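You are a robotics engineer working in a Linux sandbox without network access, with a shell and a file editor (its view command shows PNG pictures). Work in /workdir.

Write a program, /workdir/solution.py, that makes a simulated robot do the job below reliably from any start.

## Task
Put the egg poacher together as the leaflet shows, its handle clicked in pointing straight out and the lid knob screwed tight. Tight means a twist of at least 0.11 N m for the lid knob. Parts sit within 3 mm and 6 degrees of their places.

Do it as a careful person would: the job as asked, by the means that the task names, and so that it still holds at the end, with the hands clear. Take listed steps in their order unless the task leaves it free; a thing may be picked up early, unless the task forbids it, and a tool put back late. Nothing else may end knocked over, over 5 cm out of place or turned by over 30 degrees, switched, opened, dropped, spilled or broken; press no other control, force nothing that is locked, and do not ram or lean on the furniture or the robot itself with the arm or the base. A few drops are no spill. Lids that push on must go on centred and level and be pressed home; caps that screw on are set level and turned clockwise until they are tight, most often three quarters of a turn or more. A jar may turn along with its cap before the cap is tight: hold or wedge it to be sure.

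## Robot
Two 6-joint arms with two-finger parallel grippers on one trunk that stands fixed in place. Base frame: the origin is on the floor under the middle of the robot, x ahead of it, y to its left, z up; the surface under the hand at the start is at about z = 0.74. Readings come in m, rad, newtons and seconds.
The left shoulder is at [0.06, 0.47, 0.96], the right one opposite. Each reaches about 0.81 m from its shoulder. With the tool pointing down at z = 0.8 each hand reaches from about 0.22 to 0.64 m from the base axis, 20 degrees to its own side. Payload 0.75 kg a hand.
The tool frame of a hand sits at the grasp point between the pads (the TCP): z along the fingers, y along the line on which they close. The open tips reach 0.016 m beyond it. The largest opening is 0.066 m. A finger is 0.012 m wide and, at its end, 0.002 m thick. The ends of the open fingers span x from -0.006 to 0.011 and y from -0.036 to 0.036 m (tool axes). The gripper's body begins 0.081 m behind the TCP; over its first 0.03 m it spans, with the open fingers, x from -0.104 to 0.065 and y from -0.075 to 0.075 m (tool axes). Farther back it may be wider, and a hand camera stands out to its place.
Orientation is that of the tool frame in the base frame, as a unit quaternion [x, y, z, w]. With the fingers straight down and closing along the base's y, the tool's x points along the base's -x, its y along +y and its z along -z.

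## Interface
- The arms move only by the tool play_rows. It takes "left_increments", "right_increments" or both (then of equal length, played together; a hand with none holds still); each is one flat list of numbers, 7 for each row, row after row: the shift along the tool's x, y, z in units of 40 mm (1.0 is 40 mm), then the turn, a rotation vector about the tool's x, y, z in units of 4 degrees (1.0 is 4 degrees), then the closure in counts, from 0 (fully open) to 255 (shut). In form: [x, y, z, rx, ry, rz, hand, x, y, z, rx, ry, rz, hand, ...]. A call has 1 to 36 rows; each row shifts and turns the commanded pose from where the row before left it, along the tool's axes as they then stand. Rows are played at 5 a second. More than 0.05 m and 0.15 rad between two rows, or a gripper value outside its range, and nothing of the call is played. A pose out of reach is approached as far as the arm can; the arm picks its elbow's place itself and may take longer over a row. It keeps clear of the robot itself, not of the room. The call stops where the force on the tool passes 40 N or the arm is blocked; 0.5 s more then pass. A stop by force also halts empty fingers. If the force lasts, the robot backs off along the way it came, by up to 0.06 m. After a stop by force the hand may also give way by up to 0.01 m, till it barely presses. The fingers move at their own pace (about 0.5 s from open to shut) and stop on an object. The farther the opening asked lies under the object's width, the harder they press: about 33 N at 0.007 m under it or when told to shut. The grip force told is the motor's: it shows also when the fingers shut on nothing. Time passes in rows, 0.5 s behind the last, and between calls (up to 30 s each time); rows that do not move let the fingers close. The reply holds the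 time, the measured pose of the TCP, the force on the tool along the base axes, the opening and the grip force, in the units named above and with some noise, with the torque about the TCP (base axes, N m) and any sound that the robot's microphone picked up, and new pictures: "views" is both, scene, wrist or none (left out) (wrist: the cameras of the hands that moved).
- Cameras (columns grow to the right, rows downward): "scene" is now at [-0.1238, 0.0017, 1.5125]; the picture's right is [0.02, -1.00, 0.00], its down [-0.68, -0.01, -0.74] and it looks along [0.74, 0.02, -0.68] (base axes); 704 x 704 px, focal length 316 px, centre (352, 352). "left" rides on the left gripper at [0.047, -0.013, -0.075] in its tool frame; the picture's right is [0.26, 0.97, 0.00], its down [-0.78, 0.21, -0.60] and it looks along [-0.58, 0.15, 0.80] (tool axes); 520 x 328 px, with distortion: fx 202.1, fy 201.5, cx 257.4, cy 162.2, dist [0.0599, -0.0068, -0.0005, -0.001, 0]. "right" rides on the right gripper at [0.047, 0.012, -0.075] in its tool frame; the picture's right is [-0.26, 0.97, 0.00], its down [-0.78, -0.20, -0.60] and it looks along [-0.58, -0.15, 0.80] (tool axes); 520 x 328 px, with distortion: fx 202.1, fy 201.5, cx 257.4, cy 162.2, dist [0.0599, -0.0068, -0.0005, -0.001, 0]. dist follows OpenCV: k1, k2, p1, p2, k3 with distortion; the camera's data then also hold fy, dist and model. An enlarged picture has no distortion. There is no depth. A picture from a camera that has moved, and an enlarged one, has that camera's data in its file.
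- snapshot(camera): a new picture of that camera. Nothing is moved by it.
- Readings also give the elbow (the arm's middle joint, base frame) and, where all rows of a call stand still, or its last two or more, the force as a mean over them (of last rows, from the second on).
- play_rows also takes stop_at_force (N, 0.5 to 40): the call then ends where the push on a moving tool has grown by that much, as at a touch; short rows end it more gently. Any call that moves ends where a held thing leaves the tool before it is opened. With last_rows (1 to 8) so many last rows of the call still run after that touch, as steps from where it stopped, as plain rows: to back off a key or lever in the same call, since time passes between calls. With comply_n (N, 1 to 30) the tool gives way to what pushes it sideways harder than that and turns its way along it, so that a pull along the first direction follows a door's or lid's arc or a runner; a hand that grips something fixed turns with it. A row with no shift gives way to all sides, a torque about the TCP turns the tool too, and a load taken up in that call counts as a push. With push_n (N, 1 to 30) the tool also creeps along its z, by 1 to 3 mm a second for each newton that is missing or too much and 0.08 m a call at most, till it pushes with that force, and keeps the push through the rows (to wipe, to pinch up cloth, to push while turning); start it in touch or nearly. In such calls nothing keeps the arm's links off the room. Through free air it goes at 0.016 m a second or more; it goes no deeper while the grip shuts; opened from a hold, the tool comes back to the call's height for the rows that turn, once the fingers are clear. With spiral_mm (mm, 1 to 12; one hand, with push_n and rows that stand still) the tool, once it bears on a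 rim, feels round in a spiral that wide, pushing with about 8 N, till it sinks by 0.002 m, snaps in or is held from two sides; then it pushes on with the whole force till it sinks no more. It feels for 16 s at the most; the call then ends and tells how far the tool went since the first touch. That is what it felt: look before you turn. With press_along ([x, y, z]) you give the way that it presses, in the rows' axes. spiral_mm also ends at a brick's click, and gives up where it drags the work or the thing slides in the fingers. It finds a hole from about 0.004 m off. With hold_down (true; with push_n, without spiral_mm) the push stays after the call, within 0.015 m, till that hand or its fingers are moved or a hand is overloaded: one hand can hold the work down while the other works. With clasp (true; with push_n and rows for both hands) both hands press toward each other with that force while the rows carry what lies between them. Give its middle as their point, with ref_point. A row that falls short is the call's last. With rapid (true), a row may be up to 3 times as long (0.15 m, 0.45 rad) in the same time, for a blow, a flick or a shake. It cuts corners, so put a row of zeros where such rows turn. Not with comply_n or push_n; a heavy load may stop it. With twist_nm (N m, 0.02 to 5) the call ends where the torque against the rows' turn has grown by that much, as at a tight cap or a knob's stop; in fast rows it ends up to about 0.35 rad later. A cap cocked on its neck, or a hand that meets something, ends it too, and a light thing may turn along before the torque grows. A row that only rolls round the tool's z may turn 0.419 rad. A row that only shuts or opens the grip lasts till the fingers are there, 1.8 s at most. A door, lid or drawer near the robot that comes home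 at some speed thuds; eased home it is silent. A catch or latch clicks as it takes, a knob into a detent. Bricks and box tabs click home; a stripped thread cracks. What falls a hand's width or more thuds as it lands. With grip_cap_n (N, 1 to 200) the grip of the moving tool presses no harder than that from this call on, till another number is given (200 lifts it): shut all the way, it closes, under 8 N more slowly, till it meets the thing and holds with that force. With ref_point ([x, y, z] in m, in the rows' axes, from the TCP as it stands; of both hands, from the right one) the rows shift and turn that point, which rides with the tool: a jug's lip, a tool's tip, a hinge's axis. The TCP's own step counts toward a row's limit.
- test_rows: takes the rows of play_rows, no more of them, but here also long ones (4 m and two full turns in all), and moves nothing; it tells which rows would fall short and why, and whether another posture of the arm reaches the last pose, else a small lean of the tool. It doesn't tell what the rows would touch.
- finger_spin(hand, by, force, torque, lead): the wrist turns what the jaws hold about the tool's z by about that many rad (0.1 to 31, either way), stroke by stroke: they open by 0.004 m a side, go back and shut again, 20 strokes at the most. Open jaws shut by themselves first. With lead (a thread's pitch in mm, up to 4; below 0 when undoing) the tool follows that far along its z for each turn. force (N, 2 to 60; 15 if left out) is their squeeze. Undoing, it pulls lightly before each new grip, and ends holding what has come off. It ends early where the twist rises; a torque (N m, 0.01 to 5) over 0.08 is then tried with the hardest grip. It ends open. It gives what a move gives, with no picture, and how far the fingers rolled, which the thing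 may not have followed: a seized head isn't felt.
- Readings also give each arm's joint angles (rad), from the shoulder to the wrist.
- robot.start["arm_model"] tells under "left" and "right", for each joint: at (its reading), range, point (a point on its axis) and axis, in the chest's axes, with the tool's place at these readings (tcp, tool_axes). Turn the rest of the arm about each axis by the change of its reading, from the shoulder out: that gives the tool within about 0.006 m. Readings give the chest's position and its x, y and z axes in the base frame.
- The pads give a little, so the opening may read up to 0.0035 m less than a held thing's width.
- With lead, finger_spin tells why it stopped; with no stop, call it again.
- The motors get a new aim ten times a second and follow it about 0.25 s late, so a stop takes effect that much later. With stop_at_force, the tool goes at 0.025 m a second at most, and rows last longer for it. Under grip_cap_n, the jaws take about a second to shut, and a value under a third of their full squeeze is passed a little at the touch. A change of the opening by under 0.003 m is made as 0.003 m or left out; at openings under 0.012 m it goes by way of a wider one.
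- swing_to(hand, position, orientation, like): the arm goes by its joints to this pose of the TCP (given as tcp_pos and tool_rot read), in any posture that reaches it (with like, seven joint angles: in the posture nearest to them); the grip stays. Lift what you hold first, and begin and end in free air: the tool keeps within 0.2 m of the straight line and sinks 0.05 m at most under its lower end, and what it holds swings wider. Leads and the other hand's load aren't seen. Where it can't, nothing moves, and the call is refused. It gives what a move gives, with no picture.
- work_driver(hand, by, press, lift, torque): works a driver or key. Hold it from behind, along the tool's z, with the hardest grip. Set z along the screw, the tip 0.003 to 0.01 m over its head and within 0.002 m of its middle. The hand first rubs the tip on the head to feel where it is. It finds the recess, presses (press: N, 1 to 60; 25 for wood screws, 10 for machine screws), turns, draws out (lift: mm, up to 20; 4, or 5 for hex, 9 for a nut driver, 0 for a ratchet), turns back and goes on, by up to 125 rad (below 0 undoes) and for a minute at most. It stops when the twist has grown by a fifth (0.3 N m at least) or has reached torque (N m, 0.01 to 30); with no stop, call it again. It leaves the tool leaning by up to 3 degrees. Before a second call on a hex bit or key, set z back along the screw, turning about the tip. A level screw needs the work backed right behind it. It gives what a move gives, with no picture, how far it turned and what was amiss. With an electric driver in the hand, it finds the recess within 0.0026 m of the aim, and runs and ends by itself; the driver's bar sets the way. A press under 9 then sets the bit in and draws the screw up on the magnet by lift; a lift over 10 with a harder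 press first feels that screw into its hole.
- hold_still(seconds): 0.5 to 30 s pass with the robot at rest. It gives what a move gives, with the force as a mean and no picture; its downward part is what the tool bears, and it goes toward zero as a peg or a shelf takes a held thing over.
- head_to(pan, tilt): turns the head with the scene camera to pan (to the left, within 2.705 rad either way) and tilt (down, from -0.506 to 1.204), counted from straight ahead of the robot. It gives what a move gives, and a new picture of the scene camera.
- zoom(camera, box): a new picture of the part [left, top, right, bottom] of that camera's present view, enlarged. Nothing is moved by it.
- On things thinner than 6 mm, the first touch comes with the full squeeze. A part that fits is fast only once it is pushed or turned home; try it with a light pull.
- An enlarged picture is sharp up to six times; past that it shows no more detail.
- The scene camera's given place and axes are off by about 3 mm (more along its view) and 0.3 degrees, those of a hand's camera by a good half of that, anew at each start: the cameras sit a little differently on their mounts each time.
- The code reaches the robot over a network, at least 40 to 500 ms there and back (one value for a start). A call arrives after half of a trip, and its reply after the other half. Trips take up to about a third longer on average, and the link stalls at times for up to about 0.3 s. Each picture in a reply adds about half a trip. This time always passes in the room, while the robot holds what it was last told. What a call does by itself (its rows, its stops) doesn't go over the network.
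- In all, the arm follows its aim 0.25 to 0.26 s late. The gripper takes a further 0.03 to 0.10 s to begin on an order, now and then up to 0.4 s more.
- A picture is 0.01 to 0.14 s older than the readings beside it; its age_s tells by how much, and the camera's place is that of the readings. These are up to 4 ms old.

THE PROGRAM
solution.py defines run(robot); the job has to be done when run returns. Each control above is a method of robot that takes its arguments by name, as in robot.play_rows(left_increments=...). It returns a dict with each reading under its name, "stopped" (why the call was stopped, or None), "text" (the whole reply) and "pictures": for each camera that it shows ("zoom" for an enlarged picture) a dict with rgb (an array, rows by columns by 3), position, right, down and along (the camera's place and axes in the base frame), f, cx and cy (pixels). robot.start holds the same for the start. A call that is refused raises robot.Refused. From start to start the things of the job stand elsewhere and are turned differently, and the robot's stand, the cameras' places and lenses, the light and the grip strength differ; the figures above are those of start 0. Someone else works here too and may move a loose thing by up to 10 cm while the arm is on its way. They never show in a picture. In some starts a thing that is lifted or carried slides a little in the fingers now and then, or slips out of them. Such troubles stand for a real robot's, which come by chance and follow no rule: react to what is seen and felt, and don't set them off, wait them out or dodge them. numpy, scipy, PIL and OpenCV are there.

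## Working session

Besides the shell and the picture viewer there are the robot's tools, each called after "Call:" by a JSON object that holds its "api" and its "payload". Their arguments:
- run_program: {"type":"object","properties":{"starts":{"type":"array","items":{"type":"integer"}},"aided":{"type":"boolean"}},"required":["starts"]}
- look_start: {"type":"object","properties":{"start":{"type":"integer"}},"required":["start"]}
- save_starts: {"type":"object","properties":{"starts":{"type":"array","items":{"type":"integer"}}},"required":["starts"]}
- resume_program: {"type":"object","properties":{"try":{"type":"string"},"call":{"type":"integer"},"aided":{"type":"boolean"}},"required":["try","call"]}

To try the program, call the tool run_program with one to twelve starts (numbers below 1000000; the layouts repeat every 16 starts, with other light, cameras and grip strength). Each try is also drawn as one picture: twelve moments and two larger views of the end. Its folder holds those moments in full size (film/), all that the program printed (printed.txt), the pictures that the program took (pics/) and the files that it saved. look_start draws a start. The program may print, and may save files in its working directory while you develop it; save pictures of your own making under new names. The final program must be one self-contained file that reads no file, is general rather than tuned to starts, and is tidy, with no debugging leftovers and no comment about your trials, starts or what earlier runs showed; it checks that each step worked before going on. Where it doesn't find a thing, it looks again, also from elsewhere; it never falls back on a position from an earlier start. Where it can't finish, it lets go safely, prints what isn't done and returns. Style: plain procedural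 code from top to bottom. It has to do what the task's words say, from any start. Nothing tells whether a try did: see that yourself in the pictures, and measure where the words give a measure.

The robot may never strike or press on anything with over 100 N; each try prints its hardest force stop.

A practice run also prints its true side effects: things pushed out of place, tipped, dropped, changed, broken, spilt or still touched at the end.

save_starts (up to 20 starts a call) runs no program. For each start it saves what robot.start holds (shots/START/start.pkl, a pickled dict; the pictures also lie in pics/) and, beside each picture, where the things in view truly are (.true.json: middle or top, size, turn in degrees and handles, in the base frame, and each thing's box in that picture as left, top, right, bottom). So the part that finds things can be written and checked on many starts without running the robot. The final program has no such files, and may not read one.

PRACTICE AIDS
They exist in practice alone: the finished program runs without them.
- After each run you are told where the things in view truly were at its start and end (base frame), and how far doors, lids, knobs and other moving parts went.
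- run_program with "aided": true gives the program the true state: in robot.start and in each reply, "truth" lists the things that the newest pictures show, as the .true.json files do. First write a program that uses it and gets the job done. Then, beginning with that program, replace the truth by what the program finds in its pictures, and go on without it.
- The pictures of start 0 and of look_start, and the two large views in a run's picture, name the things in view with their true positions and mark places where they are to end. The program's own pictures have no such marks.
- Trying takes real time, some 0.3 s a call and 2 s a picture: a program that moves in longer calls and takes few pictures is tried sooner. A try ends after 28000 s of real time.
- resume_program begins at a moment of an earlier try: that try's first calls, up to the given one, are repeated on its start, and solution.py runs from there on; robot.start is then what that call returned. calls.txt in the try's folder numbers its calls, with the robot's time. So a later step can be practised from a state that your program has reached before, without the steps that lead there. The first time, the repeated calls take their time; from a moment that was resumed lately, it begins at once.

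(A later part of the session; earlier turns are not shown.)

```bash
cd /workdir; cat src/f_plans.py src/g_handling.py; cat dev_tail.py; cat lg.sh fl.sh tr.py kn.py ed.py dv.py
```

```text
# ---------------------------------------------------------------- choosing grips and places

HANDLE_SEAT = frame(np.array([117.3, 0, 22.6]) * MM)
GRIPPER = np.array([(x, y, z) for z, xs, ys in [(16, (-2, 10), (0, 2)), (6, (-4, 12), (0, 6)), (-4, (-5, 13), (0, 10)),
                                                (-14, (-7, 4, 15), (0, 14)), (-28, (-12, 3, 18), (0, 20)),
                                                (-42, (-17, 2, 21), (0, 26)), (-81, (-104, -50, 10, 65), (-10, 42))]
                    for x in xs for y in ys]) * MM


def grips(name):
    """The ways to take a part: the tool's poses in the part's frame, the part's width there and each way's cost."""
    part, tilts = PARTS[name], range(-10, 46, 5)
    if part is PAN:
        ways = [(100 * heading(a) + 53 * UP, a + turn, tilt, 3, 0)
                for a in range(30, 331, 10) for turn in (90, -90) for tilt in range(0, 31, 10)]
    elif part is HANDLE:
        ways = [((2, 0, 24), 180, tilt, 22.5, 0) for tilt in range(-30, 31, 10)]
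    elif part is CUP:
        ways = [((28.8, 0, 36.5), a, tilt, 3.2 if a % 180 else 16, 0 if a % 180 else 3)
                for a in (0, 90, 180, 270) for tilt in range(-30, 31, 5)]
    elif part is KNOB:
        ways = [(16 * UP - 4 * heading(a), a, tilt, 41, 0) for a in range(15, 360, 30) for tilt in range(-60, 31, 15)]
    else:
        height, width = (20, 18) if part is INSERT else (48, 28)
        ways = [((0, 0, height), a, tilt, width, 0) for a in range(0, 360, 15) for tilt in tilts]
    poses = [frame(np.array(point) * MM) @ spin(turn) @ spin(-tilt, [0, 1, 0]) @ DOWN @ frame(-PADS)
             for point, turn, tilt, _, _ in ways]
    return np.array(poses), np.array([way[3] for way in ways]) * MM, np.array([way[4] for way in ways])


def strain(job, hand, poses, openings, posts):
    """How awkward each pose of the tool is: too far, too near, leaning, twisted or close to things."""
    arm = arm_of(hand, poses) + 35 * MM * UP
    far = np.linalg.norm(arm, axis=-1) + 0.2 * job.lean[hand][0]
    cost = (np.maximum(far - 0.575, 0) / (7 * MM)) ** 2 + (np.maximum(0.2 - np.hypot(*arm.T[:2]).T, 0) / 0.01) ** 2
    roll = np.abs(roll_of(hand, poses))
    cost += ((180 - tilt_of(poses)) / 20) ** 2 + (roll / 150) ** 2 + (np.maximum(roll - 150, 0) / 3) ** 2
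    for side in (1, -1):
        hull = (GRIPPER + np.asarray(openings)[..., None, None] * [0, 0.5, 0]) * [1, side, 1]
        points = hull @ np.swapaxes(poses[..., :3, :3], -1, -2) + poses[..., None, :3, 3]
        clear = points[..., 2] - surface_under(job, points)
        for x, y, top, radius in posts:
            beside = np.hypot(points[..., 0] - x, points[..., 1] - y) - radius
            clear = np.minimum(clear, np.maximum(beside, points[..., 2] - top))
        cost += (np.maximum(6 * MM - clear.min(-1), 0) / (1.5 * MM)) ** 2
    return cost


def seats(job, name):
    """The poses in which a part is assembled as the leaflet shows, all equally good."""
    pan = job.places["pan"]
    if name == "handle":
        return np.array([pan @ HANDLE_SEAT])
    if name == "insert":
        return np.array([pan @ frame(42.5 * MM * UP) @ spin(a) for a in range(0, 360, 90)])
    if name in CUPS:
        holes = [job.places["insert"] @ spin(a) @ frame([52 * MM, 0, -22 * MM]) for a in range(45, 360, 90)]
        filled = [job.places[cup][:3, 3] for cup in CUPS if cup in job.seated and cup != name]
        return np.array([T for T in holes if all(np.linalg.norm(T[:3, 3] - point) > 0.03 for point in filled)])
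    base = pan @ frame(51 * MM * UP) if name == "lid" else job.places["lid"] @ frame(55 * MM * UP)
    return np.array([base @ spin(a) for a in range(0, 360, 15)])


def obstacles(job, name, T):
    """The posts that the fingers must keep off when a part is at T. Over the pan, the pan itself is not one."""
    over_pan = "pan" in job.places and np.linalg.norm((T - job.places["pan"])[:2, 3]) < 0.125
    return posts_round(job, name, *(["pan", *job.seated] if over_pan else []))


def choose_grip(job, hand, name, goals, upright=False, here=None):
    """The easiest way for a hand to take a part, from its place or from here, to one of the goals: its cost, the
    tool's pose in the part's frame, the part's width in the fingers and the goal. Upright asks for the tool to be
    along the part's axis. The pan is best drawn by that side of its rim which goes ahead."""
    poses, widths, costs = grips(name)
    here, openings = job.places[name] if here is None else here, widths + 14 * MM
    costs = costs + strain(job, hand, here @ poses, openings, obstacles(job, name, here))
    costs = costs + upright * 100 * (180 - tilt_of(poses))
    if name == "pan":
        costs = costs - 4 * unit(poses[:, :2, 3]) @ unit(within(here, goals[0])[:2, 3])
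    best = np.argsort(costs)[:40]
    ends = strain(job, hand, goals[:, None] @ poses[best], openings[best], obstacles(job, name, goals[0]))
    turning = (wrap(yaw_of(goals) - yaw_of(here)) / 120) ** 2
    total = costs[best] + ends + turning[:, None]
    goal, way = np.unravel_index(total.argmin(), total.shape)
    return SimpleNamespace(cost=total.min(), pose=poses[best[way]], width=widths[best[way]], goal=goals[goal])


def room(own, shifts, posts):
    """The least distance in plan between some posts, moved by each of the shifts, and other posts."""
    apart = own[:, None, :2] + shifts[:, None, None, :2] - posts[:, :2]
    return (np.linalg.norm(apart, axis=-1) - own[:, None, 3] - posts[:, 3]).min((1, 2))


def from_shoulder(hand, points):
    return np.linalg.norm((points - SHOULDER[hand])[..., :2], axis=-1)


def crowding(job, name, room_to):
    """What the things round about add to the cost of some choices, and for each part whether it is to be cleared
    away for them. room_to gives each choice's distance to the posts of a thing."""
    cost, in_the_way = 1000 * (room_to("board", posts_at(BOARD, job.board)) < 8 * MM), {}
    for other, T in job.places.items():
        if other != name and not (name == "pan" and other in job.seated):
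            small = PARTS[other].radius < 50 * MM and other not in job.seated
            clearing = 5 if small and PARTS[name].radius > 50 * MM else 25 if name == "pan" else np.inf
            wanted = (30 if name != "pan" else 24 if small else 14) * MM
            tight = (np.maximum(wanted - room_to(other, posts_at(PARTS[other], T)), 0) / (2 * MM)) ** 2
            cost, in_the_way[other] = cost + np.minimum(tight, clearing), tight > clearing
    return cost, in_the_way


def work_spot(job):
    """Where on the board the right hand can work on the pan from above: the pan's pose there, the parts to be
    cleared away first, and the room to be kept free for it. It stays where it is unless much is gained."""
    pan = job.places["pan"]
    shifts = grid(0.25, 0.25, 4 * MM).reshape(-1, 3)
    far, way = from_shoulder("right", pan[:3, 3] + shifts), np.linalg.norm(shifts, axis=1)
    fit = (inside_board(job, pan[:3, 3] + shifts) > 72 * MM) & (far < 0.56) & (way > 15 * MM) | (way == 0)
    shifts, far, way = shifts[fit], far[fit], way[fit]
    body, handle = posts_at(PAN, pan), posts_at(HANDLE, pan @ HANDLE_SEAT)

    def room_to(other, posts):
        passing = np.min([room(body, share * shifts, posts) for share in (0.25, 0.5, 0.75, 1)], axis=0)
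        passing[way == 0] = 1
        if other in ("board", "handle"):
            return passing
        return np.minimum(passing, room(handle, shifts, posts) - (other == "lid") * 8 * MM)

    cost, in_the_way = crowding(job, "pan", room_to)
    drawing = (way > 0) * (6 + 5 * job.shifts["pan"])
    best = np.argmin(cost + (np.maximum(far - 0.495, 0) / 0.012) ** 2 + 20 * way + drawing)
    shift = np.r_[shifts[best], 0]
    kept_free = np.vstack([body + share * shift for share in (0, 0.5, 1)] + [handle + shift])
    return moved(pan, shifts[best]), [other for other in in_the_way if in_the_way[other][best]], kept_free


def free_spot(job, hand, name, kept_free=()):
    """Where a hand can stand a part within the right hand's reach: the part's poses there and the small parts to be
    cleared away first."""
    part, here = PARTS[name], carry(job.places[name], PARTS[name].middle)
    big = part.radius > 50 * MM
    spots = (WORK_AREA + grid(0.26, 0.55, 8 * MM)).reshape(-1, 3)
    edge = inside_board(job, spots)
    flat = (edge > (45 if big else 30) * MM) | (edge < -part.radius - 10 * MM)
    spots = spots[flat & (spots[:, 0] > 0.265 + part.radius) & (spots[:, 1] > -0.56)]
    own = np.array([[0, 0, 0, part.radius]])
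    easy, scale = (0.58, 0.028) if big else (0.52, 0.015)
    cost = 8 * np.linalg.norm(spots - here, axis=1)
    for arm in {hand, "right"}:
        far = from_shoulder(arm, spots)
        cost += (np.maximum(far - easy, 0) / scale) ** 2 + (np.maximum(0.28 - far, 0) / 0.01) ** 2
    if len(kept_free):
        cost += (np.maximum(32 * MM - room(own, spots, kept_free), 0) / (2 * MM)) ** 2
    tight, in_the_way = crowding(job, name, lambda other, posts: room(own, spots, posts))
    best = np.argmin(cost + tight)
    level = float(surface_under(job, spots[best]))
    goals = np.array([resting(part, spin(a), spots[best], level) for a in range(0, 360, 15)])
    return goals, [other for other in in_the_way if in_the_way[other][best]]


# ---------------------------------------------------------------- taking and placing

def way_in(hand, T):
    """The slant, kept to the gap between the fingers."""
    return unit(slant(hand, T) - T[2, 1] * T[:3, 1])


def take_hold(job, hand, name, goals, upright=False):
    """Looks at a part from close by and grips it in a way that suits one of the goals. Tells which goal."""
    job.opening[hand] = OPEN
    job.touched.add(name)
    job.misses[name] += 1
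    for _ in range(3):
        grip, assumed = choose_grip(job, hand, name, goals, upright), job.places[name]
        travel(job, hand, assumed @ grip.pose @ frame(-65 * MM * UP))
        sight(job, hand, name)
        if np.linalg.norm(gap(assumed, job.places[name])[3:]) < np.radians(10):
            break
    T = job.places[name] @ grip.pose
    follow(job, hand, [moved(T, 40 * MM * unit(way_in(hand, T) - T[:3, 2]))], 10 * MM)
    sight(job, hand, name, finely=True)
    T = job.places[name] @ grip.pose
    set_fingers(job, hand, grip.width + 16 * MM)
    for height in (45 * MM, 60 * MM, None):
        if np.linalg.norm(lower(job, hand, T, way_in(hand, T))) < 3.8 * MM:
            break
        if height is None:
            raise Mishap(f"the {hand} hand does not get down to the {name}")
        rise_to(job, hand, moved(T, height * way_in(hand, T)))
        sight(job, hand, name, finely=True)
        T = job.places[name] @ grip.pose
    opening = set_fingers(job, hand, 0.0)
    if not -5.5 * MM < opening - grip.width < (9 if name == "pan" else 2.5) * MM:
        raise Mishap(f"the {hand} hand has missed the {name}")
    job.held[hand], job.misses[name] = name, 0
    job.grasp[hand] = frame(within(tool(job, hand), T)[:3, 3] * [1, 0, 1]) @ np.linalg.inv(grip.pose)
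    return grip.goal


def pick_up(job, hand, name, goals, upright=False):
    goal = take_hold(job, hand, name, goals, upright)
    T = tool(job, hand)
    outward = heading(bearing(hand, T))
    follow(job, hand, [moved(T, 35 * MM * UP + 4 * MM * outward)], 10 * MM)
    rise_to(job, hand, moved(T, 60 * MM * UP - 4 * MM * outward))
    sight_load(job, hand)
    return goal


def holding(job, hand, T):
    """The tool's pose that puts what it holds at T."""
    return T @ np.linalg.inv(job.grasp[hand])


def let_go(job, hand):
    """Opens the fingers a little and draws them up and away."""
    name, T = job.held[hand], tool(job, hand)
    if name:
        job.places[name], job.held[hand] = T @ job.grasp[hand], None
    follow(job, hand, [moved(T, 5 * MM * UP)])
    set_fingers(job, hand, job.now[hand + "_opening"] + 16 * MM)
    out = moved(T, 40 * MM * way_in(hand, T))
    follow(job, hand, [out, moved(out, 30 * MM * UP)], 10 * MM)
    job.opening[hand] = OPEN


def set_down(job, hand, goal):
    """Stands what a hand holds on the table."""
    way = slant(hand, holding(job, hand, goal))
    travel(job, hand, moved(holding(job, hand, goal), 55 * MM * way))
    sight_load(job, hand)
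    lower(job, hand, moved(holding(job, hand, goal), 8 * MM * way), way)
    sink(job, hand, 24 * MM)
    let_go(job, hand)


def shift(job, name, kept_free=()):
    """Stands a part where the right hand can easily take it, or first clears that place. A cup whose turn has come
    is stood so that it can be taken to a hole as it is."""
    choices = []
    for hand in ("right", "left"):
        goals, crowd = free_spot(job, hand, name, kept_free)
        if name in CUPS and "insert" in job.seated:
            onward = np.array([choose_grip(job, "right", name, seats(job, name), here=goal).cost for goal in goals])
            goals = goals[onward < onward.min() + 1.5]
        choices.append((choose_grip(job, hand, name, goals).cost, hand, goals, crowd))
    _, hand, goals, crowd = min(choices)
    if crowd:
        shift(job, crowd[0], posts_at(PARTS[name], goals[0]))
    else:
        set_down(job, hand, pick_up(job, hand, name, goals))


def draw_pan(job, goal):
    """Slides the pan over the board by its rim."""
    take_hold(job, "right", "pan", goal[None])
    job.shifts["pan"] += 1
    way = gap(job.places["pan"], goal)[:3] * [1, 1, 0]
    end = moved(tool(job, "right"), way)
    count = 1 + int(np.linalg.norm(way) / (30 * MM))
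    for k in range(count):
        follow(job, "right", [moved(end, way * ((k + 1) / count - 1))], 8 * MM)
    let_go(job, "right")
# ======================= development only =======================
import pickle, os, sys, time, traceback, functools, copy
sys.path.insert(0, '/workdir')
np.set_printoptions(precision=3, suppress=True, linewidth=200)
_log = open('log.txt', 'w'); _n = [0]; _depth = [0]; _last = {}; _pn = [0]; _t0 = time.time()
_calls = open('calls.pkl', 'wb'); os.makedirs('d', exist_ok=True)
def L(*a):
    _print('  ' * _depth[0] + ' '.join(str(x) for x in a), file=_log, flush=True)
import builtins; _print = builtins.print
def print(*a):
    L('PRINT', *a); _print(*a)
def _show(T): return f"{np.round(T[:3,3]*1000,1)} yaw {yaw_of(T):.1f} ax {np.round(np.degrees(np.arcsin(T[:2,2])),1)}"
def _over(pic, items, covers=(), text='', s=1):
    im = np.ascontiguousarray(pic['rgb'][:, :, ::-1]); im = cv2.resize(im, None, fx=s, fy=s, interpolation=cv2.INTER_CUBIC)
    for k, (part, T) in enumerate(items):
        P, u, n = outline(pic, part, T, covers)
        for v, o in zip(u, usable(pic, u)):
            if abs(v).max() < 2000: cv2.circle(im, tuple(int(round(((x + .5) * s - .5) * 16)) for x in v), 10, [(0, 255, 0), (255, 255, 0), (255, 0, 255)][k % 3] if o else (0, 0, 255), -1, cv2.LINE_AA, 4)
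    cv2.putText(im, text, (3, im.shape[0] - 6), 0, 0.45, (0, 0, 0), 3); cv2.putText(im, text, (3, im.shape[0] - 6), 0, 0.45, (0, 255, 0), 1)
    return im
def _slim(pic): return {k: v for k, v in pic.items() if k not in ('image', 'tensor')}
def _state(job): return copy.deepcopy({k: v for k, v in vars(job).items() if k not in ('robot',)})
class _Robot:
    def __init__(s, r): s._r = r; s.start = r.start; s.Refused = r.Refused
    def __getattr__(s, name):
        def call(**k):
            _n[0] += 1
            r = getattr(s._r, name)(**k); _last['reply'] = r
            pickle.dump((_n[0], name, k, {a: b for a, b in r.items() if a not in ('pictures', 'truth')}), _calls); _calls.flush()
            if r.get('truth'): _last['truth'] = r['truth']
            if name in ('zoom', 'snapshot'): return r
            h = 'left' if 'left_increments' in k or k.get('hand') == 'left' else 'right'
            rows = np.array(k.get(h + '_increments', [0] * 7)).reshape(-1, 7)
            extra = [l for l in r['text'].split('\n') if l.strip() and not l.startswith(('left_', 'right_', 'chest', 'head', 'time', 'left joints', 'right joints'))]
            opt = {a: b for a, b in k.items() if a not in ('views', h + '_increments', 'hand')}
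            T = frame(r[h + '_tcp_pos'], Rotation.from_quat(r[h + '_tool_rot']).as_rotvec())
            L(f"#{_n[0]} t{r['time']:.0f} {name[:4]} {h[0]} n{len(rows)} d{np.round(T[:3,:3] @ rows[:, :3].sum(0) * 40, 1)} g{rows[-1, 6]:.0f} -> {_show(T @ DOWN)} F{np.round(r[h + '_ft_force'], 1)} M{np.round(r[h + '_ft_torque'], 2)} op {r[h + '_opening'] * 1000:.1f}", opt or '', r['stopped'] or '', ' | '.join(extra))
            return r
        return call
def _wrap(name, after=None, before=None):
    f = globals()[name]
    @functools.wraps(f)
    def g(job, *a, **k):
        L('>', name, *[x if isinstance(x, str) else _show(x) if getattr(x, 'shape', 0) == (4, 4) else f'{x:.4f}' if isinstance(x, float) else '' for x in a]); _depth[0] += 1
        st = before(job, *a) if before else None; r = None
        try:
            r = f(job, *a, **k); return r
        finally:
            if after: after(job, st, r, *a)
            _depth[0] -= 1
    globals()[name] = g
def _keep(name, key):
    f = globals()[name]
    def g(*a, **k):
        _last[key] = f(*a, **k); return _last[key]
    globals()[name] = g
_keep('hand_picture', 'pic'); _keep('close_up', 'zoom'); _keep('refine', 'fit')
def _dump(job, st, name, T, tag, pic, covers=()):
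    _pn[0] += 1; f = f"d/{_pn[0]:03d}_{tag}_{name.replace(' ', '')}"
    sc = refine(pic, PARTS[name], T, T, loose(.01, .01, .01), covers, (2,)).score
    cv2.imwrite(f + '.jpg', _over(pic, [(PARTS[name], T)], covers, f'{f[2:]} {sc:.2f}'))
    pickle.dump({'pic': _slim(pic), 'job': st, 'T': T, 'now': {k: v for k, v in job.now.items() if k != 'pictures'}, 'truth': _last.get('truth')}, open(f + '.pkl', 'wb'))
    return f'{f} score {sc:.2f}'
def _light(job, *a):
    s = _state(job); s.pop('scene', None); s['now'] = {k: v for k, v in s['now'].items() if k != 'pictures'}; return s
def _a_sight(job, st, r, hand, name, *a):
    T = job.places[name]; d = gap(st['places'][name], T)
    L(_dump(job, st, name, T, 'see', _last['pic'], covers_of(job, name)), _show(T), 'moved', np.round(d[:3] * 1000, 1), np.round(np.degrees(d[3:]), 1), 'lean', np.round(np.degrees(job.lean[hand]), 1))
def _a_load(job, st, r, hand, *a):
    name = st['held'][hand]; d = gap(frame(-PADS) @ st['grasp'][hand], frame(-PADS) @ job.grasp[hand])
    L(_dump(job, st, name, _last['pic']['tool'] @ job.grasp[hand], 'load', _last['pic']), 'grasp changed', np.round(d[:3] * 1000, 1), np.round(np.degrees(d[3:]), 1))
def _a_exam(job, st, r, ov, name, *a):
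    if r is not None: L(_dump(job, st, name, r.pose, 'exam', _last['zoom'], covers_of(job, name)), _show(r.pose), f'{r.score:.2f}')
def _b_survey(job):
    pickle.dump(_state(job), open(f'd/state_{_n[0]}.pkl', 'wb')); L('STATE', _n[0], f'real {time.time() - _t0:.0f}s')
_wrap('sight', _a_sight, _light); _wrap('sight_load', _a_load, _light); _wrap('examine', _a_exam, _light); _wrap('survey', None, _b_survey)
_wrap('lower', lambda job, st, r, *a: L('short', None if r is None else np.round(r * 1000, 1)))
for _f in ('take_hold', 'sink', 'set_down', 'shift', 'draw_pan', 'put_on', 'click_in_handle', 'tighten_knob', 'fetch', 'clear_hands', 'find_from_elsewhere'): _wrap(_f)
def _truth(name): return ' '.join(f"{t['name'].split()[-1]}{t['centre']}y{t['yaw']}t{t['tilt']}" for t in _last.get('truth', []) if t['name'].split()[-1] in ('pan', name.split()[0]))
_wrap('let_go')
_wrap('is_in', lambda job, st, r, seat: L('off seat', r, np.round(gap(seat, load_pose(job)) * [1000, 1000, 1000, 57, 57, 57], 1)))
_wrap('single_out', lambda job, st, r, pic, name: L('single', name, f'{r:.2f}', np.round(gap(st, job.places[name]) * [1000, 1000, 1000, 57, 57, 57], 1)[[0, 1, 2, 5]]), lambda job, pic, name: job.places[name])
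_wrap('miss', lambda job, st, r, seat: r is None or L('miss', np.round(r * 1000, 1), _truth(job.held['right'])))
def _a_spot(job, st, r, *a): r and L(_dump(job, st, 'pan', r[1].pose, 'spot', r[0]), f'{r[1].score:.2f}', np.round(gap(job.surveyed['pan'][0], r[1].pose)[:3] * 1000, 1))
_wrap('spot_pan', _a_spot, _light)
def _a_sits(job, st, r, pic, name):
    T = _last['locate'].pose; seat = min(seats(job, name), key=lambda S: np.linalg.norm(gap(S, T) / np.repeat([MM, 0.1], 3)))
    L(_dump(job, st, name, T, 'sits', pic, covers_of(job, name)), name in job.seated and name not in job.doubted, np.round(gap(seat, T) * [1000, 1000, 1000, 57, 57, 57], 1))
_keep('locate', 'locate'); _wrap('check_seat', _a_sits, _light)
_wrap('track_pan', lambda job, st, r, *a: L('pan', _show(job.places['pan']), f"{_last['locate'].score:.2f}", _truth('pan')))
_begin = begin
def begin(robot):
    if robot.start['time'] > 1:
        import glob
        def near(f):
            now = pickle.load(open(f, 'rb'))['now']; return abs(now['time'] - robot.start['time']) + 1000 * np.abs(np.subtract(now['right_tcp_pos'], robot.start['right_tcp_pos'])).sum()
        f = min(sorted(glob.glob('/workdir/runs/*/d/state_*.pkl'))[-400:], key=near); _n[0] = int(f.split('_')[-1][:-4]); L('RESUME', f, near(f))
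        job = SimpleNamespace(**pickle.load(open(f, 'rb'))); job.robot = robot
        for k, v in dict(touched=set(), misses=dict.fromkeys(PARTS, 0), doubted=set(), tight=False, tries=dict.fromkeys(PARTS, 0), shifts=dict.fromkeys(PARTS, 0)).items(): job.__dict__.setdefault(k, v)
        job.seated = list(job.seated); job.__dict__.setdefault('descent', {}); job.__dict__.setdefault('lens', dict.fromkeys(SHOULDER, dict(f=202., cx=257.4, cy=162.2)))
        if 'left_tcp_pos' in robot.start: job.now = robot.start
        return job
    return _begin(robot)
_run = run
def run(robot):
    try: _run(_Robot(robot))
    except Exception: L(traceback.format_exc()); print(traceback.format_exc()[-200:])
    L('END', f'real {time.time() - _t0:.0f}s')
#!/bin/bash
# lg.sh rundir : log without the calls
grep -v '^ *#' /workdir/runs/$1*/log.txt | grep -v '> \(examine\|sight\|lower\|sink\|let_go\|take_hold\|bring\|survey\|is_in\|spot_pan\|check_seat\|track_pan\|miss\|single_out\|fetch\)' | sed -E 's/^ +//; s/ +/ /g; s/\[ /[/g; s/ \]/]/g; s/ax \[-?0\. -?0\.\] //; s/d\///' | cut -c1-${2:-170}
#!/bin/bash
# fl.sh run [from-pattern] [width]: full log, compacted
sed -n "/${2:-.}/,\$p" /workdir/runs/$1*/log.txt | sed -E 's/^ +//; s/ +/ /g; s/\[ /[/g; s/ \]/]/g; s/ play [rl]//; s/ t[0-9]+//; s/.press_along.: \[[^]]*\]//; s/ax \[-?0\. -?0\.\] //; s/d\///; s/ g255//' | cut -c1-${3:-330}
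import pickle,sys,glob
run=sys.argv[1]; names=sys.argv[2].split(',')
for n in sys.argv[3:]:
    f=glob.glob(f'/workdir/runs/{run}/d/{int(n):03d}_*.pkl')[0]
    d=pickle.load(open(f,'rb'))
    print(f.split('/')[-1],' '.join(f"{t['name'].split()[-1]}{t['centre']}y{t['yaw']}t{t['tilt']}" for t in d['truth'] or [] if t['name'].split()[-1] in names))
import sys,glob,pickle,re
from main import *
for d in sorted(sum([glob.glob(f'runs/{a}*') for a in sys.argv[1:]],[])):
    L=open(d+'/log.txt').read().split('\n'); out=[]; on=False; py=None; tot=0
    for l in L:
        if 'load_knob' in l: out.append('piv'+re.sub(r' +',' ',l.split('] [')[-1]).strip().split(' ')[1 if l.split('] [')[-1].strip()[0] else 1])
        if 'see_knob' in l: lean=re.sub(r' +',' ',l.split('lean')[-1])
        if '> tighten_knob' in l: on=True; out.append('|'+lean); first=True
        if 'STATE' in l: on=False
        m=re.search(r'-> \[(.*?)\] yaw (\S+) ax \[(.*?)\]',l)
        if m:
            y=float(m.group(2))
            if on and 'twist_nm' in l:
                t=(py-y)%360; t=t-360 if t>330 else t; tot+=t
                if first: out.append('ax('+re.sub(r' +',' ',m.group(3).strip())+')'); p0=np.array(m.group(1).split(),float); first=False
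                p1=np.array(m.group(1).split(),float); ax=re.sub(r' +',' ',m.group(3).strip())
                out.append(f"{'T' if '0.17' in l[l.index('twist_nm'):][:18] else ''}{t:.0f}{'*' if 'torque grew' in l else ''}")
            py=y
        if 'sits_knob' in l: out.append('sits'+re.sub(r' +',' ',l.split('score')[1])[:28])
    if tot: print(d[5:],' '.join(out),f'total {tot:.0f} drift {np.round(p1-p0)} ax({ax})')
def sub(f,a,b):
    f='/workdir/'+f; s=open(f).read(); assert s.count(a)>=1,(f,a); open(f,'w').write(s.replace(a,b))
def between(f,a,b,new):
    f='/workdir/'+f; s=open(f).read(); i=s.index(a); j=s.index(b,i+1) if b else len(s); open(f,'w').write(s[:i]+new+s[j:])
from main import *
import pickle,time
from mont import mont
np.set_printoptions(precision=3,suppress=True,linewidth=200)
def load(f): return pickle.load(open(f,'rb'))
def getpic(f): return prepare(load(f)['pic'])
def show(T): return f"p {np.round(T[:3,3]*1000,1)} yaw {yaw_of(T):.1f} tilt {tilt_of(T):.1f} axis {np.round(np.degrees(T[:2,2]),1)}"
def over(pic,items,s=1,covers=(),crop=None,text=None):
    im=np.ascontiguousarray(pic['rgb'][:,:,::-1])
    im=cv2.resize(im,None,fx=s,fy=s,interpolation=cv2.INTER_CUBIC) if s!=1 else im.copy()
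    allp=[]
    for k,(part,T) in enumerate(items):
        P,u,n=outline(pic,part,T,covers)
        ok=usable(pic,u); allp.append(u)
        for v,o in zip(u,ok):
            if abs(v).max()<2000: cv2.circle(im,tuple(int(round(((x+.5)*s-.5)*16)) for x in v),12,[(0,255,0),(255,255,0),(255,0,255)][k%3] if o else (0,0,255),-1,cv2.LINE_AA,4)
    if crop and sum(map(len,allp)):
        u=np.vstack(allp)*s; lo=np.maximum(u.min(0)-crop,0).astype(int); hi=(u.max(0)+crop).astype(int)
        if lo[0]<im.shape[1]-5 and lo[1]<im.shape[0]-5 and hi.min()>5: im=im[lo[1]:hi[1],lo[0]:hi[0]].copy()
    if text: cv2.putText(im,text,(3,13),0,0.45,(0,0,0),3); cv2.putText(im,text,(3,13),0,0.45,(0,255,0),1)
    return im
def shapefit(make,x0,free,pics,poses,iters=(6,4,3,2,2,1.5,1.5),sps=None,covers=None,sig=3,groups=None):
    x=dict(x0); poses=list(poses); pri=list(poses); nf=len(free)
    for reach in iters:
        part=make(x); N=nf+6*len(pics); rows=[]
        alts=[make({**x,k:x[k]+1e-3}) for k in free]
        for al in alts: al.solid=al.solid*0; al.boxes=al.boxes[:0]
        for i,(pic,T) in enumerate(zip(pics,poses)):
            P,u,n=outline(pic,part,T,covers[i] if covers else ()); ok=usable(pic,u); P,u,n=P[ok],u[ok],n[ok]
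            off,cl=edge_offsets(pic,u,n,reach); J=np.zeros((len(P),N)); eye=carry(np.linalg.inv(T),pic['position'])
            for j,al in enumerate(alts):
                Q,_=edges_seen(al,eye); d,k=cKDTree(Q).query(P)
                J[:,j]=((project(pic,carry(T,Q[k]))-u)*n).sum(1)/1e-3*(d<2e-5)
            for j,d in enumerate(1e-5*np.eye(6)): J[:,nf+6*i+j]=((project(pic,carry(moved(T,d[:3],d[3:]),P))-u)*n).sum(1)/1e-5
            rows.append((J,off,cl))
        J,off,cl=(np.concatenate(v) for v in zip(*rows))
        H=np.diag(np.r_[np.ones(nf)/sig**2,np.tile(1/np.r_[[.01]*3,np.radians([3,3,10])]**2,len(pics))])
        for i,sp in enumerate(sps or []):
            if sp is not None: H[nf+6*i:nf+6*i+6,nf+6*i:nf+6*i+6]=np.linalg.inv(sp)
        if groups is not None:
            G=np.array(groups); H[nf:,nf:]=np.linalg.inv(np.kron(G[:,None]==G,loose(15,3,10))+np.kron(np.eye(len(G)),loose(.3,.15,.15)))
        g=np.r_[[x0[k]-x[k] for k in free],np.concatenate([gap(a,b) for a,b in zip(poses,pri)])]
        st=np.zeros(N)
        for _ in range(5):
            w=cl**2/(1+((off-J@st)/(.3*reach))**2)**2
            A=J.T@(J*w[:,None])+H; st=np.linalg.solve(A,J.T@(w*off)+H@g)
        for j,k in enumerate(free): x[k]+=st[j]
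        poses=[moved(T,st[nf+6*i:nf+6*i+3],st[nf+6*i+3:nf+6*i+6]) for i,T in enumerate(poses)]
    sd=np.sqrt(np.diag(np.linalg.inv(A)))
    print({k:f'{x[k]:.2f}±{sd[j]:.2f}' for j,k in enumerate(free)})
    return x,poses
def toolpose(r,h):
    return frame(r[h+'_tcp_pos'],Rotation.from_quat(r[h+'_tool_rot']).as_rotvec())
def mask_fingers(pic,tool,opening):
    for side in (1,-1):
        c=(np.array(FINGER_HULL)*MM+[0,opening/2,0])*[1,side,1]
        blot(pic,pic['free'],carry(tool,np.vstack([np.linspace(a,b,8) for a in c for b in c])))
```

```bash
cd /workdir; python3 kn.py 025; ./fl.sh 025_start11 "> put_on knob" 260 | head -90
```

```text
025_start0 piv-4.9 piv1.5 | [ 1.4 -2.3] ax(3.4 -3.3) 86 240 239 240 239 239 228* T12* T1* T1* 5* T1* T2* T1* 3* T1* T0* T0* 2* T0* T0* T0* 4* T0* T0* sits 0.71 True [ 0.8 -0.3 0. 0.6 total 1544 drift [6. 6. 0.] ax(-1.7 -5.7)
025_start11 piv0.3 piv5.7 | [ 1.7 -3.9] ax(-4.4 -6.6) 14* T34 79* T35 62* T35 75* T35 95* T9* sits 0.75 True [ 2.9 -0.8 0. -0. total 472 drift [12.  9. -8.] ax(-8.3 -8.)
025_start12 piv3.8 piv0. piv-0.1 piv-0. piv-0.2 | [-3.5 2.3] ax(1.3 3.) 18 239 239 240 239 239 208* T17* T0* T0* sits 0.75 True [-0. -0.2 0. 0.1  total 1440 drift [-0. -1. -1.] ax(-0.5 2.4)
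025_start13 piv0.1 piv0.2 piv0.7 piv-0.1 | [-0.2 -3.1] ax(1.8 -2.5) 145 239 239 240 240 240 83* T15* T0* T0* 12* T0* sits 0.60 True [ 0.4 -0.1 0. -0. total 1454 drift [1. 1. 1.] ax(0.9 -3.2)
025_start14 piv0.4 piv0. piv-0.4 | [ 1.6 -1.8] ax(-1.7 -2.3) 39 240 240 240 239 240 194* T11* sits 0.74 True [ 0.1 -0.3 0. -0. total 1441 drift [3. 0. 2.] ax(-2.5 -2.2)
025_start15 piv0.6 piv-0.4 piv-0.4 | [-2.4 -1.6] ax(2.7 0.4) 93 240 239 240 240 240 152* T8* sits 0.79 True [ 0.6 -0. 0. -0.2 total 1450 drift [1. 2. 3.] ax(1.1 -0.3)
025_start2 piv0.2 piv0.6 piv0. piv-0. | [ 0.3 -2.6] ax(1.2 -2.1) 140 240 240 240 240 239 87* T17* sits 0.77 True [ 0.4 -0.2 0. -0. total 1443 drift [ 2.  0. -3.] ax(1.2 -2.8)
025_start3 piv0.8 piv0. | [ 0.5 -1.4] ax(-0.1 -1.7) 143 239 239 240 240 240 85* T16* sits 0.78 True [ 0.4 -0. 0. -0.3 total 1442 drift [1. 2. 1.] ax(-0.6 -1.9)
025_start7 piv1.1 piv0.3 piv-0.1 piv-0.1 piv0.3 piv0.3 piv1.1 | [-2.7 1.3] ax(-1. 1.7) 70 239 240 239 239 239 156* T14* sits 0.74 True [-0.1 -0.1 0. -1. total 1436 drift [ 0.  1. -0.] ax(-1.7 1.4)
025_start9 piv-0.1 piv0.6 | [-1. -1.3] ax(0.8 -0.5) 78 240 240 240 240 240 160* T10* sits 0.70 True [ 0.3 -0.2 0. 0.  total 1448 drift [ 2. -2. -1.] ax(0.2 -0.2)
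> put_on knob
> fetch knob
#742 n23 d[124.4 434.4 -93.8] g0 -> [445.4 -184.2 971.2] yaw 25.3 ax [1.6 -3.] F[-6.4 -4.7 -1.1] M[0.11 -0.13 0.01] op 66.1 
> sight right lid
> single_out lid
single lid 0.67 [0.1 0.2 -0. 2.]
153_see_lid score 0.67 [492.1 -158.1 805.6] yaw 26.1 moved [-3. -1.4 2.3] [0. 0. 0.4] lean [1.5 -4.3]
#744 n4 d[0.3 4. -26.9] g0 -> [446.9 -179.4 948.2] yaw 25.1 ax [1.2 -4.3] F[0.5 0.8 3.2] M[-0.17 0.16 0.01] op 66.1 
> sight right lid
> single_out lid
single lid 0.69 [-0.1 0.2 0. -1.9]
154_see_lid score 0.70 [491.8 -157.6 804.8] yaw 24.0 moved [-0.3 0.6 -0.7] [0. 0. -2.1] lean [1.7 -3.9]
> take_hold right knob 
#746 n13 d[-108.8 -68.8 -116.1] g0 -> [341.5 -252.1 833.4] yaw 20.6 ax [0.3 -3.7] F[0.1 0. 3.] M[-0.14 0.16 0.01] op 66.1 
> sight right knob
155_see_knob score 0.72 [338.7 -252.3 742.6] yaw 36.4 moved [-2.4 1.3 1.] [0. 0. 28.3] lean [1.7 -3.9]
#748 n10 d[-4. -1.3 0.1] g0 -> [338.8 -252.4 833.] yaw 48.7 ax [0.4 -3.1] F[1.7 0.8 2.3] M[-0.11 0.16 0.01] op 66.1 
> sight right knob
156_see_knob score 0.72 [338.9 -252.5 741.8] yaw 36.9 moved [0.2 -0.2 -0.8] [0. 0. 0.5] lean [1.7 -3.9]
#750 n4 d[2. 1.4 -25.3] g0 -> [340.5 -251.2 807.8] yaw 48.9 ax [0.2 -3.2] F[0.8 0.9 3.] M[-0.13 0.15 0.05] op 66.1 
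> sight right knob
157_see_knob score 0.64 [339.4 -252.8 742.2] yaw 36.9 moved [0.5 -0.3 0.4] [0. 0. -0.] lean [1.7 -3.9]
#752 n4 d[0. 0. 0.] g35 -> [340.9 -250.9 807.] yaw 48.9 ax [-0.1 -3.4] F[1.1 0.1 2.2] M[-0.1 0.15 0.03] op 57.1 
> lower right [339.4 -252.8 768.2] yaw 0.0 
#753 n3 d[0.7 -0.1 -11.7] g35 -> [339.6 -251.7 794.6] yaw 48.9 ax [0.6 -2.9] F[-1.7 -1.1 2.8] M[-0.07 0.13 0.01] op 57.1 
#754 n3 d[1.3 0.2 -7.9] g35 -> [340.2 -251.4 786.9] yaw 49.0 ax [0.6 -2.7] F[-1.5 -1.5 2.2] M[-0.14 0.11 0.07] op 57.1 
#755 n2 d[0.4 -0.3 -5.6] g35 -> [342.8 -249.2 782.9] yaw 49.2 ax [-0.2 -3.5] F[0.2 0. 2.1] M[-0.1 0.14 0.04] op 57.1 
#756 n2 d[-1.8 -2.1 -4.4] g35 -> [341.5 -251.2 779.] yaw 49.2 ax [-0.1 -3.2] F[1.1 1.2 2.] M[-0.11 0.16 0.02] op 57.1 
#757 n2 d[-1.1 -0.8 -3.2] g35 -> [339.9 -252.7 775.6] yaw 49.2 ax [0. -3.1] F[1. 0.6 3.2] M[-0.12 0.15 0.05] op 57.1 
#758 n2 d[-0.1 0.2 -2.5] g35 -> [339.9 -252.8 772.8] yaw 49.2 ax [0. -3.1] F[1.5 0.9 0.9] M[-0.15 0.17 0.02] op 57.1 
#759 n2 d[-0.3 0.1 -2.5] g35 -> [340. -252.9 770.4] yaw 49.2 ax [0. -3.1] F[-0.3 0.7 1.9] M[-0.16 0.13 0.08] op 57.1 
#760 n2 d[-0.5 0. -2.5] g35 -> [339.2 -253.3 767.1] yaw 49.2 ax [0.2 -3.1] F[0.1 0.2 2.9] M[-0.1 0.18 0.07] op 57.1 
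short [-0.2 -0.5 -1.1]
#761 n4 d[0. 0. 0.] -> [338.5 -253.4 767.1] yaw 49.2 ax [0.4 -2.8] F[-2.7 -2.1 2.5] M[0.15 -0.18 0.] op 40.0 
#762 n5 d[4. 2.8 34.9] -> [335.9 -254.3 791.9] yaw 49.1 ax [1.9 -2.3] F[-0.2 0.3 -4.] M[0.08 -0.2 0.] op 40.0 
#763 n5 d[-1.3 -2.3 35.1] -> [338.3 -253.5 828.8] yaw 49.8 ax [0.2 -3.8] F[3.9 3.6 -5.3] M[0.15 -0.16 -0.01] op 40.0 
> sight_load right
158_load_knob score 0.56 grasp changed [-0.9 0.1 -0.2] [-0. 0.3 0.5]
#765 n17 d[172. 54.2 128.2] -> [488.5 -159. 964.9] yaw 25.0 ax [0.5 -4.2] F[-0.3 0.1 1.1] M[-0.14 0.17 0.01] op 40.0 
> spot_pan 0.0060
159_spot_pan score 0.45 0.70 [0.1 -0.2 0.]
> sight_load right
160_load_knob score 0.56 grasp changed [1.4 0. 1.6] [-0. 5.7 0.6]
> lower right [488.9 -159. 900.9] yaw 23.8 ax [5.5 2.5] 
#768 n4 d[0.6 0. -12.] -> [490.2 -160. 940.9] yaw 24.1 ax [-2.2 -5.2] F[9.5 8.1 -0.2] M[-0.06 0.17 0.02] op 40.0 
#769 n3 d[-0.9 1.1 -12.] -> [489.5 -159.6 929.3] yaw 24.1 ax [-4. -6.4] F[9. 5.6 0.2] M[-0.08 0.15 -0.01] op 40.0 
#770 n3 d[-0.5 0.5 -8.5] -> [488.9 -158.4 922.2] yaw 24.1 ax [-4.7 -6.4] F[7.6 6.1 0.] M[-0.08 0.23 0.02] op 40.0 
#771 n2 d[-0. -0.6 -6.4] -> [489. -158. 919.8] yaw 24.1 ax [-4.8 -6.5] F[6.6 4.8 -0.1] M[-0.18 0.12 0.02] op 40.0 
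#772 n2 d[-0.1 -0.9 -5.7] -> [488.5 -158.3 915.4] yaw 24.2 ax [-4.9 -6.6] F[5.5 4.2 1.3] M[-0.17 0.16 0.01] op 40.0 
#773 n2 d[0.2 -0.5 -4.3] -> [488.5 -158.2 915.] yaw 24.2 ax [-4.9 -6.7] F[1.8 1.1 0.4] M[-0.08 0.02 0.01] op 40.0 
#774 n2 d[0.3 -0.6 -4.2] -> [488.9 -159. 912.2] yaw 24.2 ax [-5.1 -6.7] F[2.5 1.3 1.7] M[-0.13 0.13 0.02] op 40.0 
#775 n2 d[-0. 0. -3.4] -> [489.4 -159. 911.7] yaw 24.2 ax [-5. -7.2] F[-2.8 -0.8 0.7] M[0.05 -0.11 0.] op 40.0 
#776 n2 d[-0.4 -0. -3.2] -> [489.7 -158.6 910.] yaw 24.2 ax [-4.9 -7.1] F[0.9 -0.1 2.9] M[-0.1 0.17 0.03] op 40.0 
#777 n2 d[-0.6 -0.3 -2.7] -> [489. -159.9 906.2] yaw 24.3 ax [-4.7 -6.8] F[-2.3 -1.2 1.3] M[0.1 -0.07 -0.03] op 40.0 
#778 n2 d[-0.1 0.6 -2.5] -> [488.8 -160.1 904.3] yaw 24.2 ax [-4.7 -6.6] F[-1.5 0. 1.9] M[-0.14 0.09 0.03] op 40.0 
#779 n2 d[0. 0.7 -2.5] -> [488.8 -159.9 901.2] yaw 24.2 ax [-4.6 -6.5] F[-2.8 -1.2 1.6] M[-0.08 0.04 0.03] op 40.0 
short [-0.1 -0.9 0.3]
> sink right 0.0230
#780 n2 d[-0. -0. -2.5] -> [488.9 -159.5 898.6] yaw 24.2 ax [-4.5 -6.5] F[-1. -2.3 1.7] M[-0.14 0.16 0.04] op 40.0 
#781 n2 d[-0. 0. -2.5] -> [489. -159. 897.6] yaw 24.2 ax [-4.3 -6.5] F[-0.6 0.5 2.4] M[-0.12 0.18 0.05] op 40.0 
#782 n2 d[0. 0. -2.5] -> [489.2 -157.9 896.7] yaw 24.1 ax [-4.4 -6.8] F[-3.3 -2.6 3.8] M[-0.07 -0.06 0.02] op 40.0 
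#783 n2 d[-0. -0. -2.5] -> [489.4 -157.4 892.7] yaw 24.2 ax [-4.2 -6.6] F[1.7 1.5 2.9] M[-0.4 0.18 -0.04] op 40.0 
#784 n2 d[0. 0. -2.5] -> [489.7 -157.2 891.9] yaw 24.4 ax [-4.4 -6.8] F[1.7 1.1 8.] M[-0.55 0.08 0.01] op 40.0 
> is_in [491.8 -157.6 859.8] yaw 9.0 ax [0. 0.]
off seat True [0.7 2. 6. 0.4 0.4 0.7]
> is_in [491.8 -157.6 859.8] yaw 9.0 ax [0. 0.]
off seat True [0.7 2. 6. 0.4 0.4 0.7]
> tighten_knob
#785 n17 d[0. 0. 0.] -> [489.4 -156.7 891.6] yaw 10.6 ax [-4.4 -6.6] F[-0.3 -0.1 -2.4] M[-0.12 -0.06 0.] op 40.0 {'push_n': 4, , 'twist_nm': 0.08} stopped in row 3 (right hand): the torque grew by the amount asked; the commanded pose is now the measured one st
#786 n2 d[-0. 0. 0.2] -> [489.4 -156.7 891.6] yaw 10.6 ax [-4.4 -6.6] F[0. 0. -0.9] M[-0.18 -0.03 -0.01] op 40.0 
#787 n4 d[0. 0. 0.] g39 -> [489.3 -156.6 891.6] yaw 10.6 ax [-4.4 -6.7] F[-0.3 0.8 0.1] M[-0.05 0.05 -0.01] op 56.0 
#788 n12 d[0. 0. 0.] g39 -> [489. -157.1 891.9] yaw 40.5 ax [-4.3 -6.5] F[-1.7 -0.3 -0.9] M[-0.01 -0.03 -0.02] op 56.0 
#789 n4 d[0. 0. 0.] -> [489.3 -157.5 892.1] yaw 40.6 ax [-4.4 -6.6] F[-2.7 -2.4 0.7] M[-0.06 -0.15 -0.01] op 40.3 
#790 n6 d[0. 0. 0.] -> [491.5 -155.9 891.6] yaw 40.6 ax [-5.1 -7.1] F[1. -0.6 13.9] M[-0.14 0.36 0.07] op 40.3 {'push_n': 10, } 
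#791 n36 d[0. 0. 0.] -> [490.9 -153.5 890.2] yaw 6.8 ax [-5.7 -7.] F[-1.4 -0.8 11.9] M[-1.25 -0.12 0.13] op 40.3 {'push_n': 10, , 'twist_nm': 0.17} 
#792 n2 d[0. -0. 5.6] -> [490.7 -153.6 890.3] yaw 6.2 ax [-5.7 -7.] F[-4.7 -2.7 4.5] M[-0.54 -0.45 0.09] op 40.3 
#793 n4 d[0. 0. 0.] g39 -> [489.6 -155. 885.4] yaw 5.4 ax [-4.6 -7.] F[-4.1 -4.2 -0.2] M[0.05 -0.17 -0.01] op 56.3 
#794 n12 d[0. 0. 0.] g39 -> [489.9 -154.6 883.8] yaw 154.6 ax [-4.5 -7.] F[1.3 0.6 0.5] M[-0.01 -0.06 0.01] op 56.3 
#795 n4 d[0. 0. 0.] -> [489. -154.2 883.8] yaw 155.0 ax [-4.5 -7.] F[-3.3 -2.2 0.7] M[0.22 -0.3 0.] op 38.6 
#796 n36 d[0. 0. 0.] -> [494. -152.4 883.2] yaw 76.1 ax [-5.9 -7.5] F[-3.2 -2.3 -0.6] M[0.08 -0.18 -0.04] op 38.1 {'push_n': 4, , 'twist_nm': 0.08} stopped in row 13 (right hand): the torque grew by the amount asked; the commanded pose is now the measured one 
#797 n2 d[0. 0. 7.] -> [494. -152.4 885.1] yaw 76.1 ax [-5.7 -7.4] F[-2.6 -1.6 -5.8] M[0.29 -0.4 -0.06] op 38.1 
#798 n4 d[0. 0. 0.] g39 -> [494.2 -152.9 885.3] yaw 76.2 ax [-5.7 -7.2] F[2.1 0.9 -1.] M[0.06 -0.01 0.01] op 56.3 
#799 n12 d[0. 0. 0.] g39 -> [493.5 -152.6 886.8] yaw 46.3 ax [-5.5 -7.1] F[2.2 1.4 0.2] M[-0.08 0.07 0.05] op 56.3 
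#800 n4 d[0. 0. 0.] -> [494.3 -153.5 887.] yaw 46.3 ax [-5.7 -7.1] F[-0.1 0.5 0.] M[-0.2 -0.29 0.] op 40.0 
#801 n6 d[0. 0. 0.] -> [496.3 -151.8 886.7] yaw 46.2 ax [-6.5 -7.8] F[-1.3 -0.8 14.3] M[-0.33 0.22 0.01] op 40.0 {'push_n': 10, } 
#802 n36 d[0. 0. 0.] -> [497.9 -153.2 885.] yaw 11.3 ax [-7.3 -7.5] F[-7.4 -6.2 12.3] M[-0.56 -0.02 0.05] op 39.5 {'push_n': 10, , 'twist_nm': 0.17} 
#803 n2 d[0.2 0. 10.8] -> [496. -153.2 885.] yaw 10.6 ax [-6.6 -7.3] F[-5.4 -5.1 -0.1] M[0.13 -0.39 0.02] op 39.5 
#804 n4 d[0. 0. 0.] g39 -> [494.6 -151.4 884.8] yaw 10.5 ax [-6.3 -7.5] F[-1.2 -1. 1.4] M[-0.13 0.12 0.] op 56.3 
#805 n12 d[0. 0. 0.] g39 -> [494.3 -150.6 884.1] yaw 160.2 ax [-6.1 -7.7] F[-2.4 -2.5 0.] M[0.03 -0.03 -0.02] op 56.3 
#806 n4 d[0. 0. 0.] -> [494.9 -151.7 883.5] yaw 160.4 ax [-6.1 -7.5] F[-0.2 -0.8 4.4] M[-0.18 0.24 0.02] op 39.2 
```

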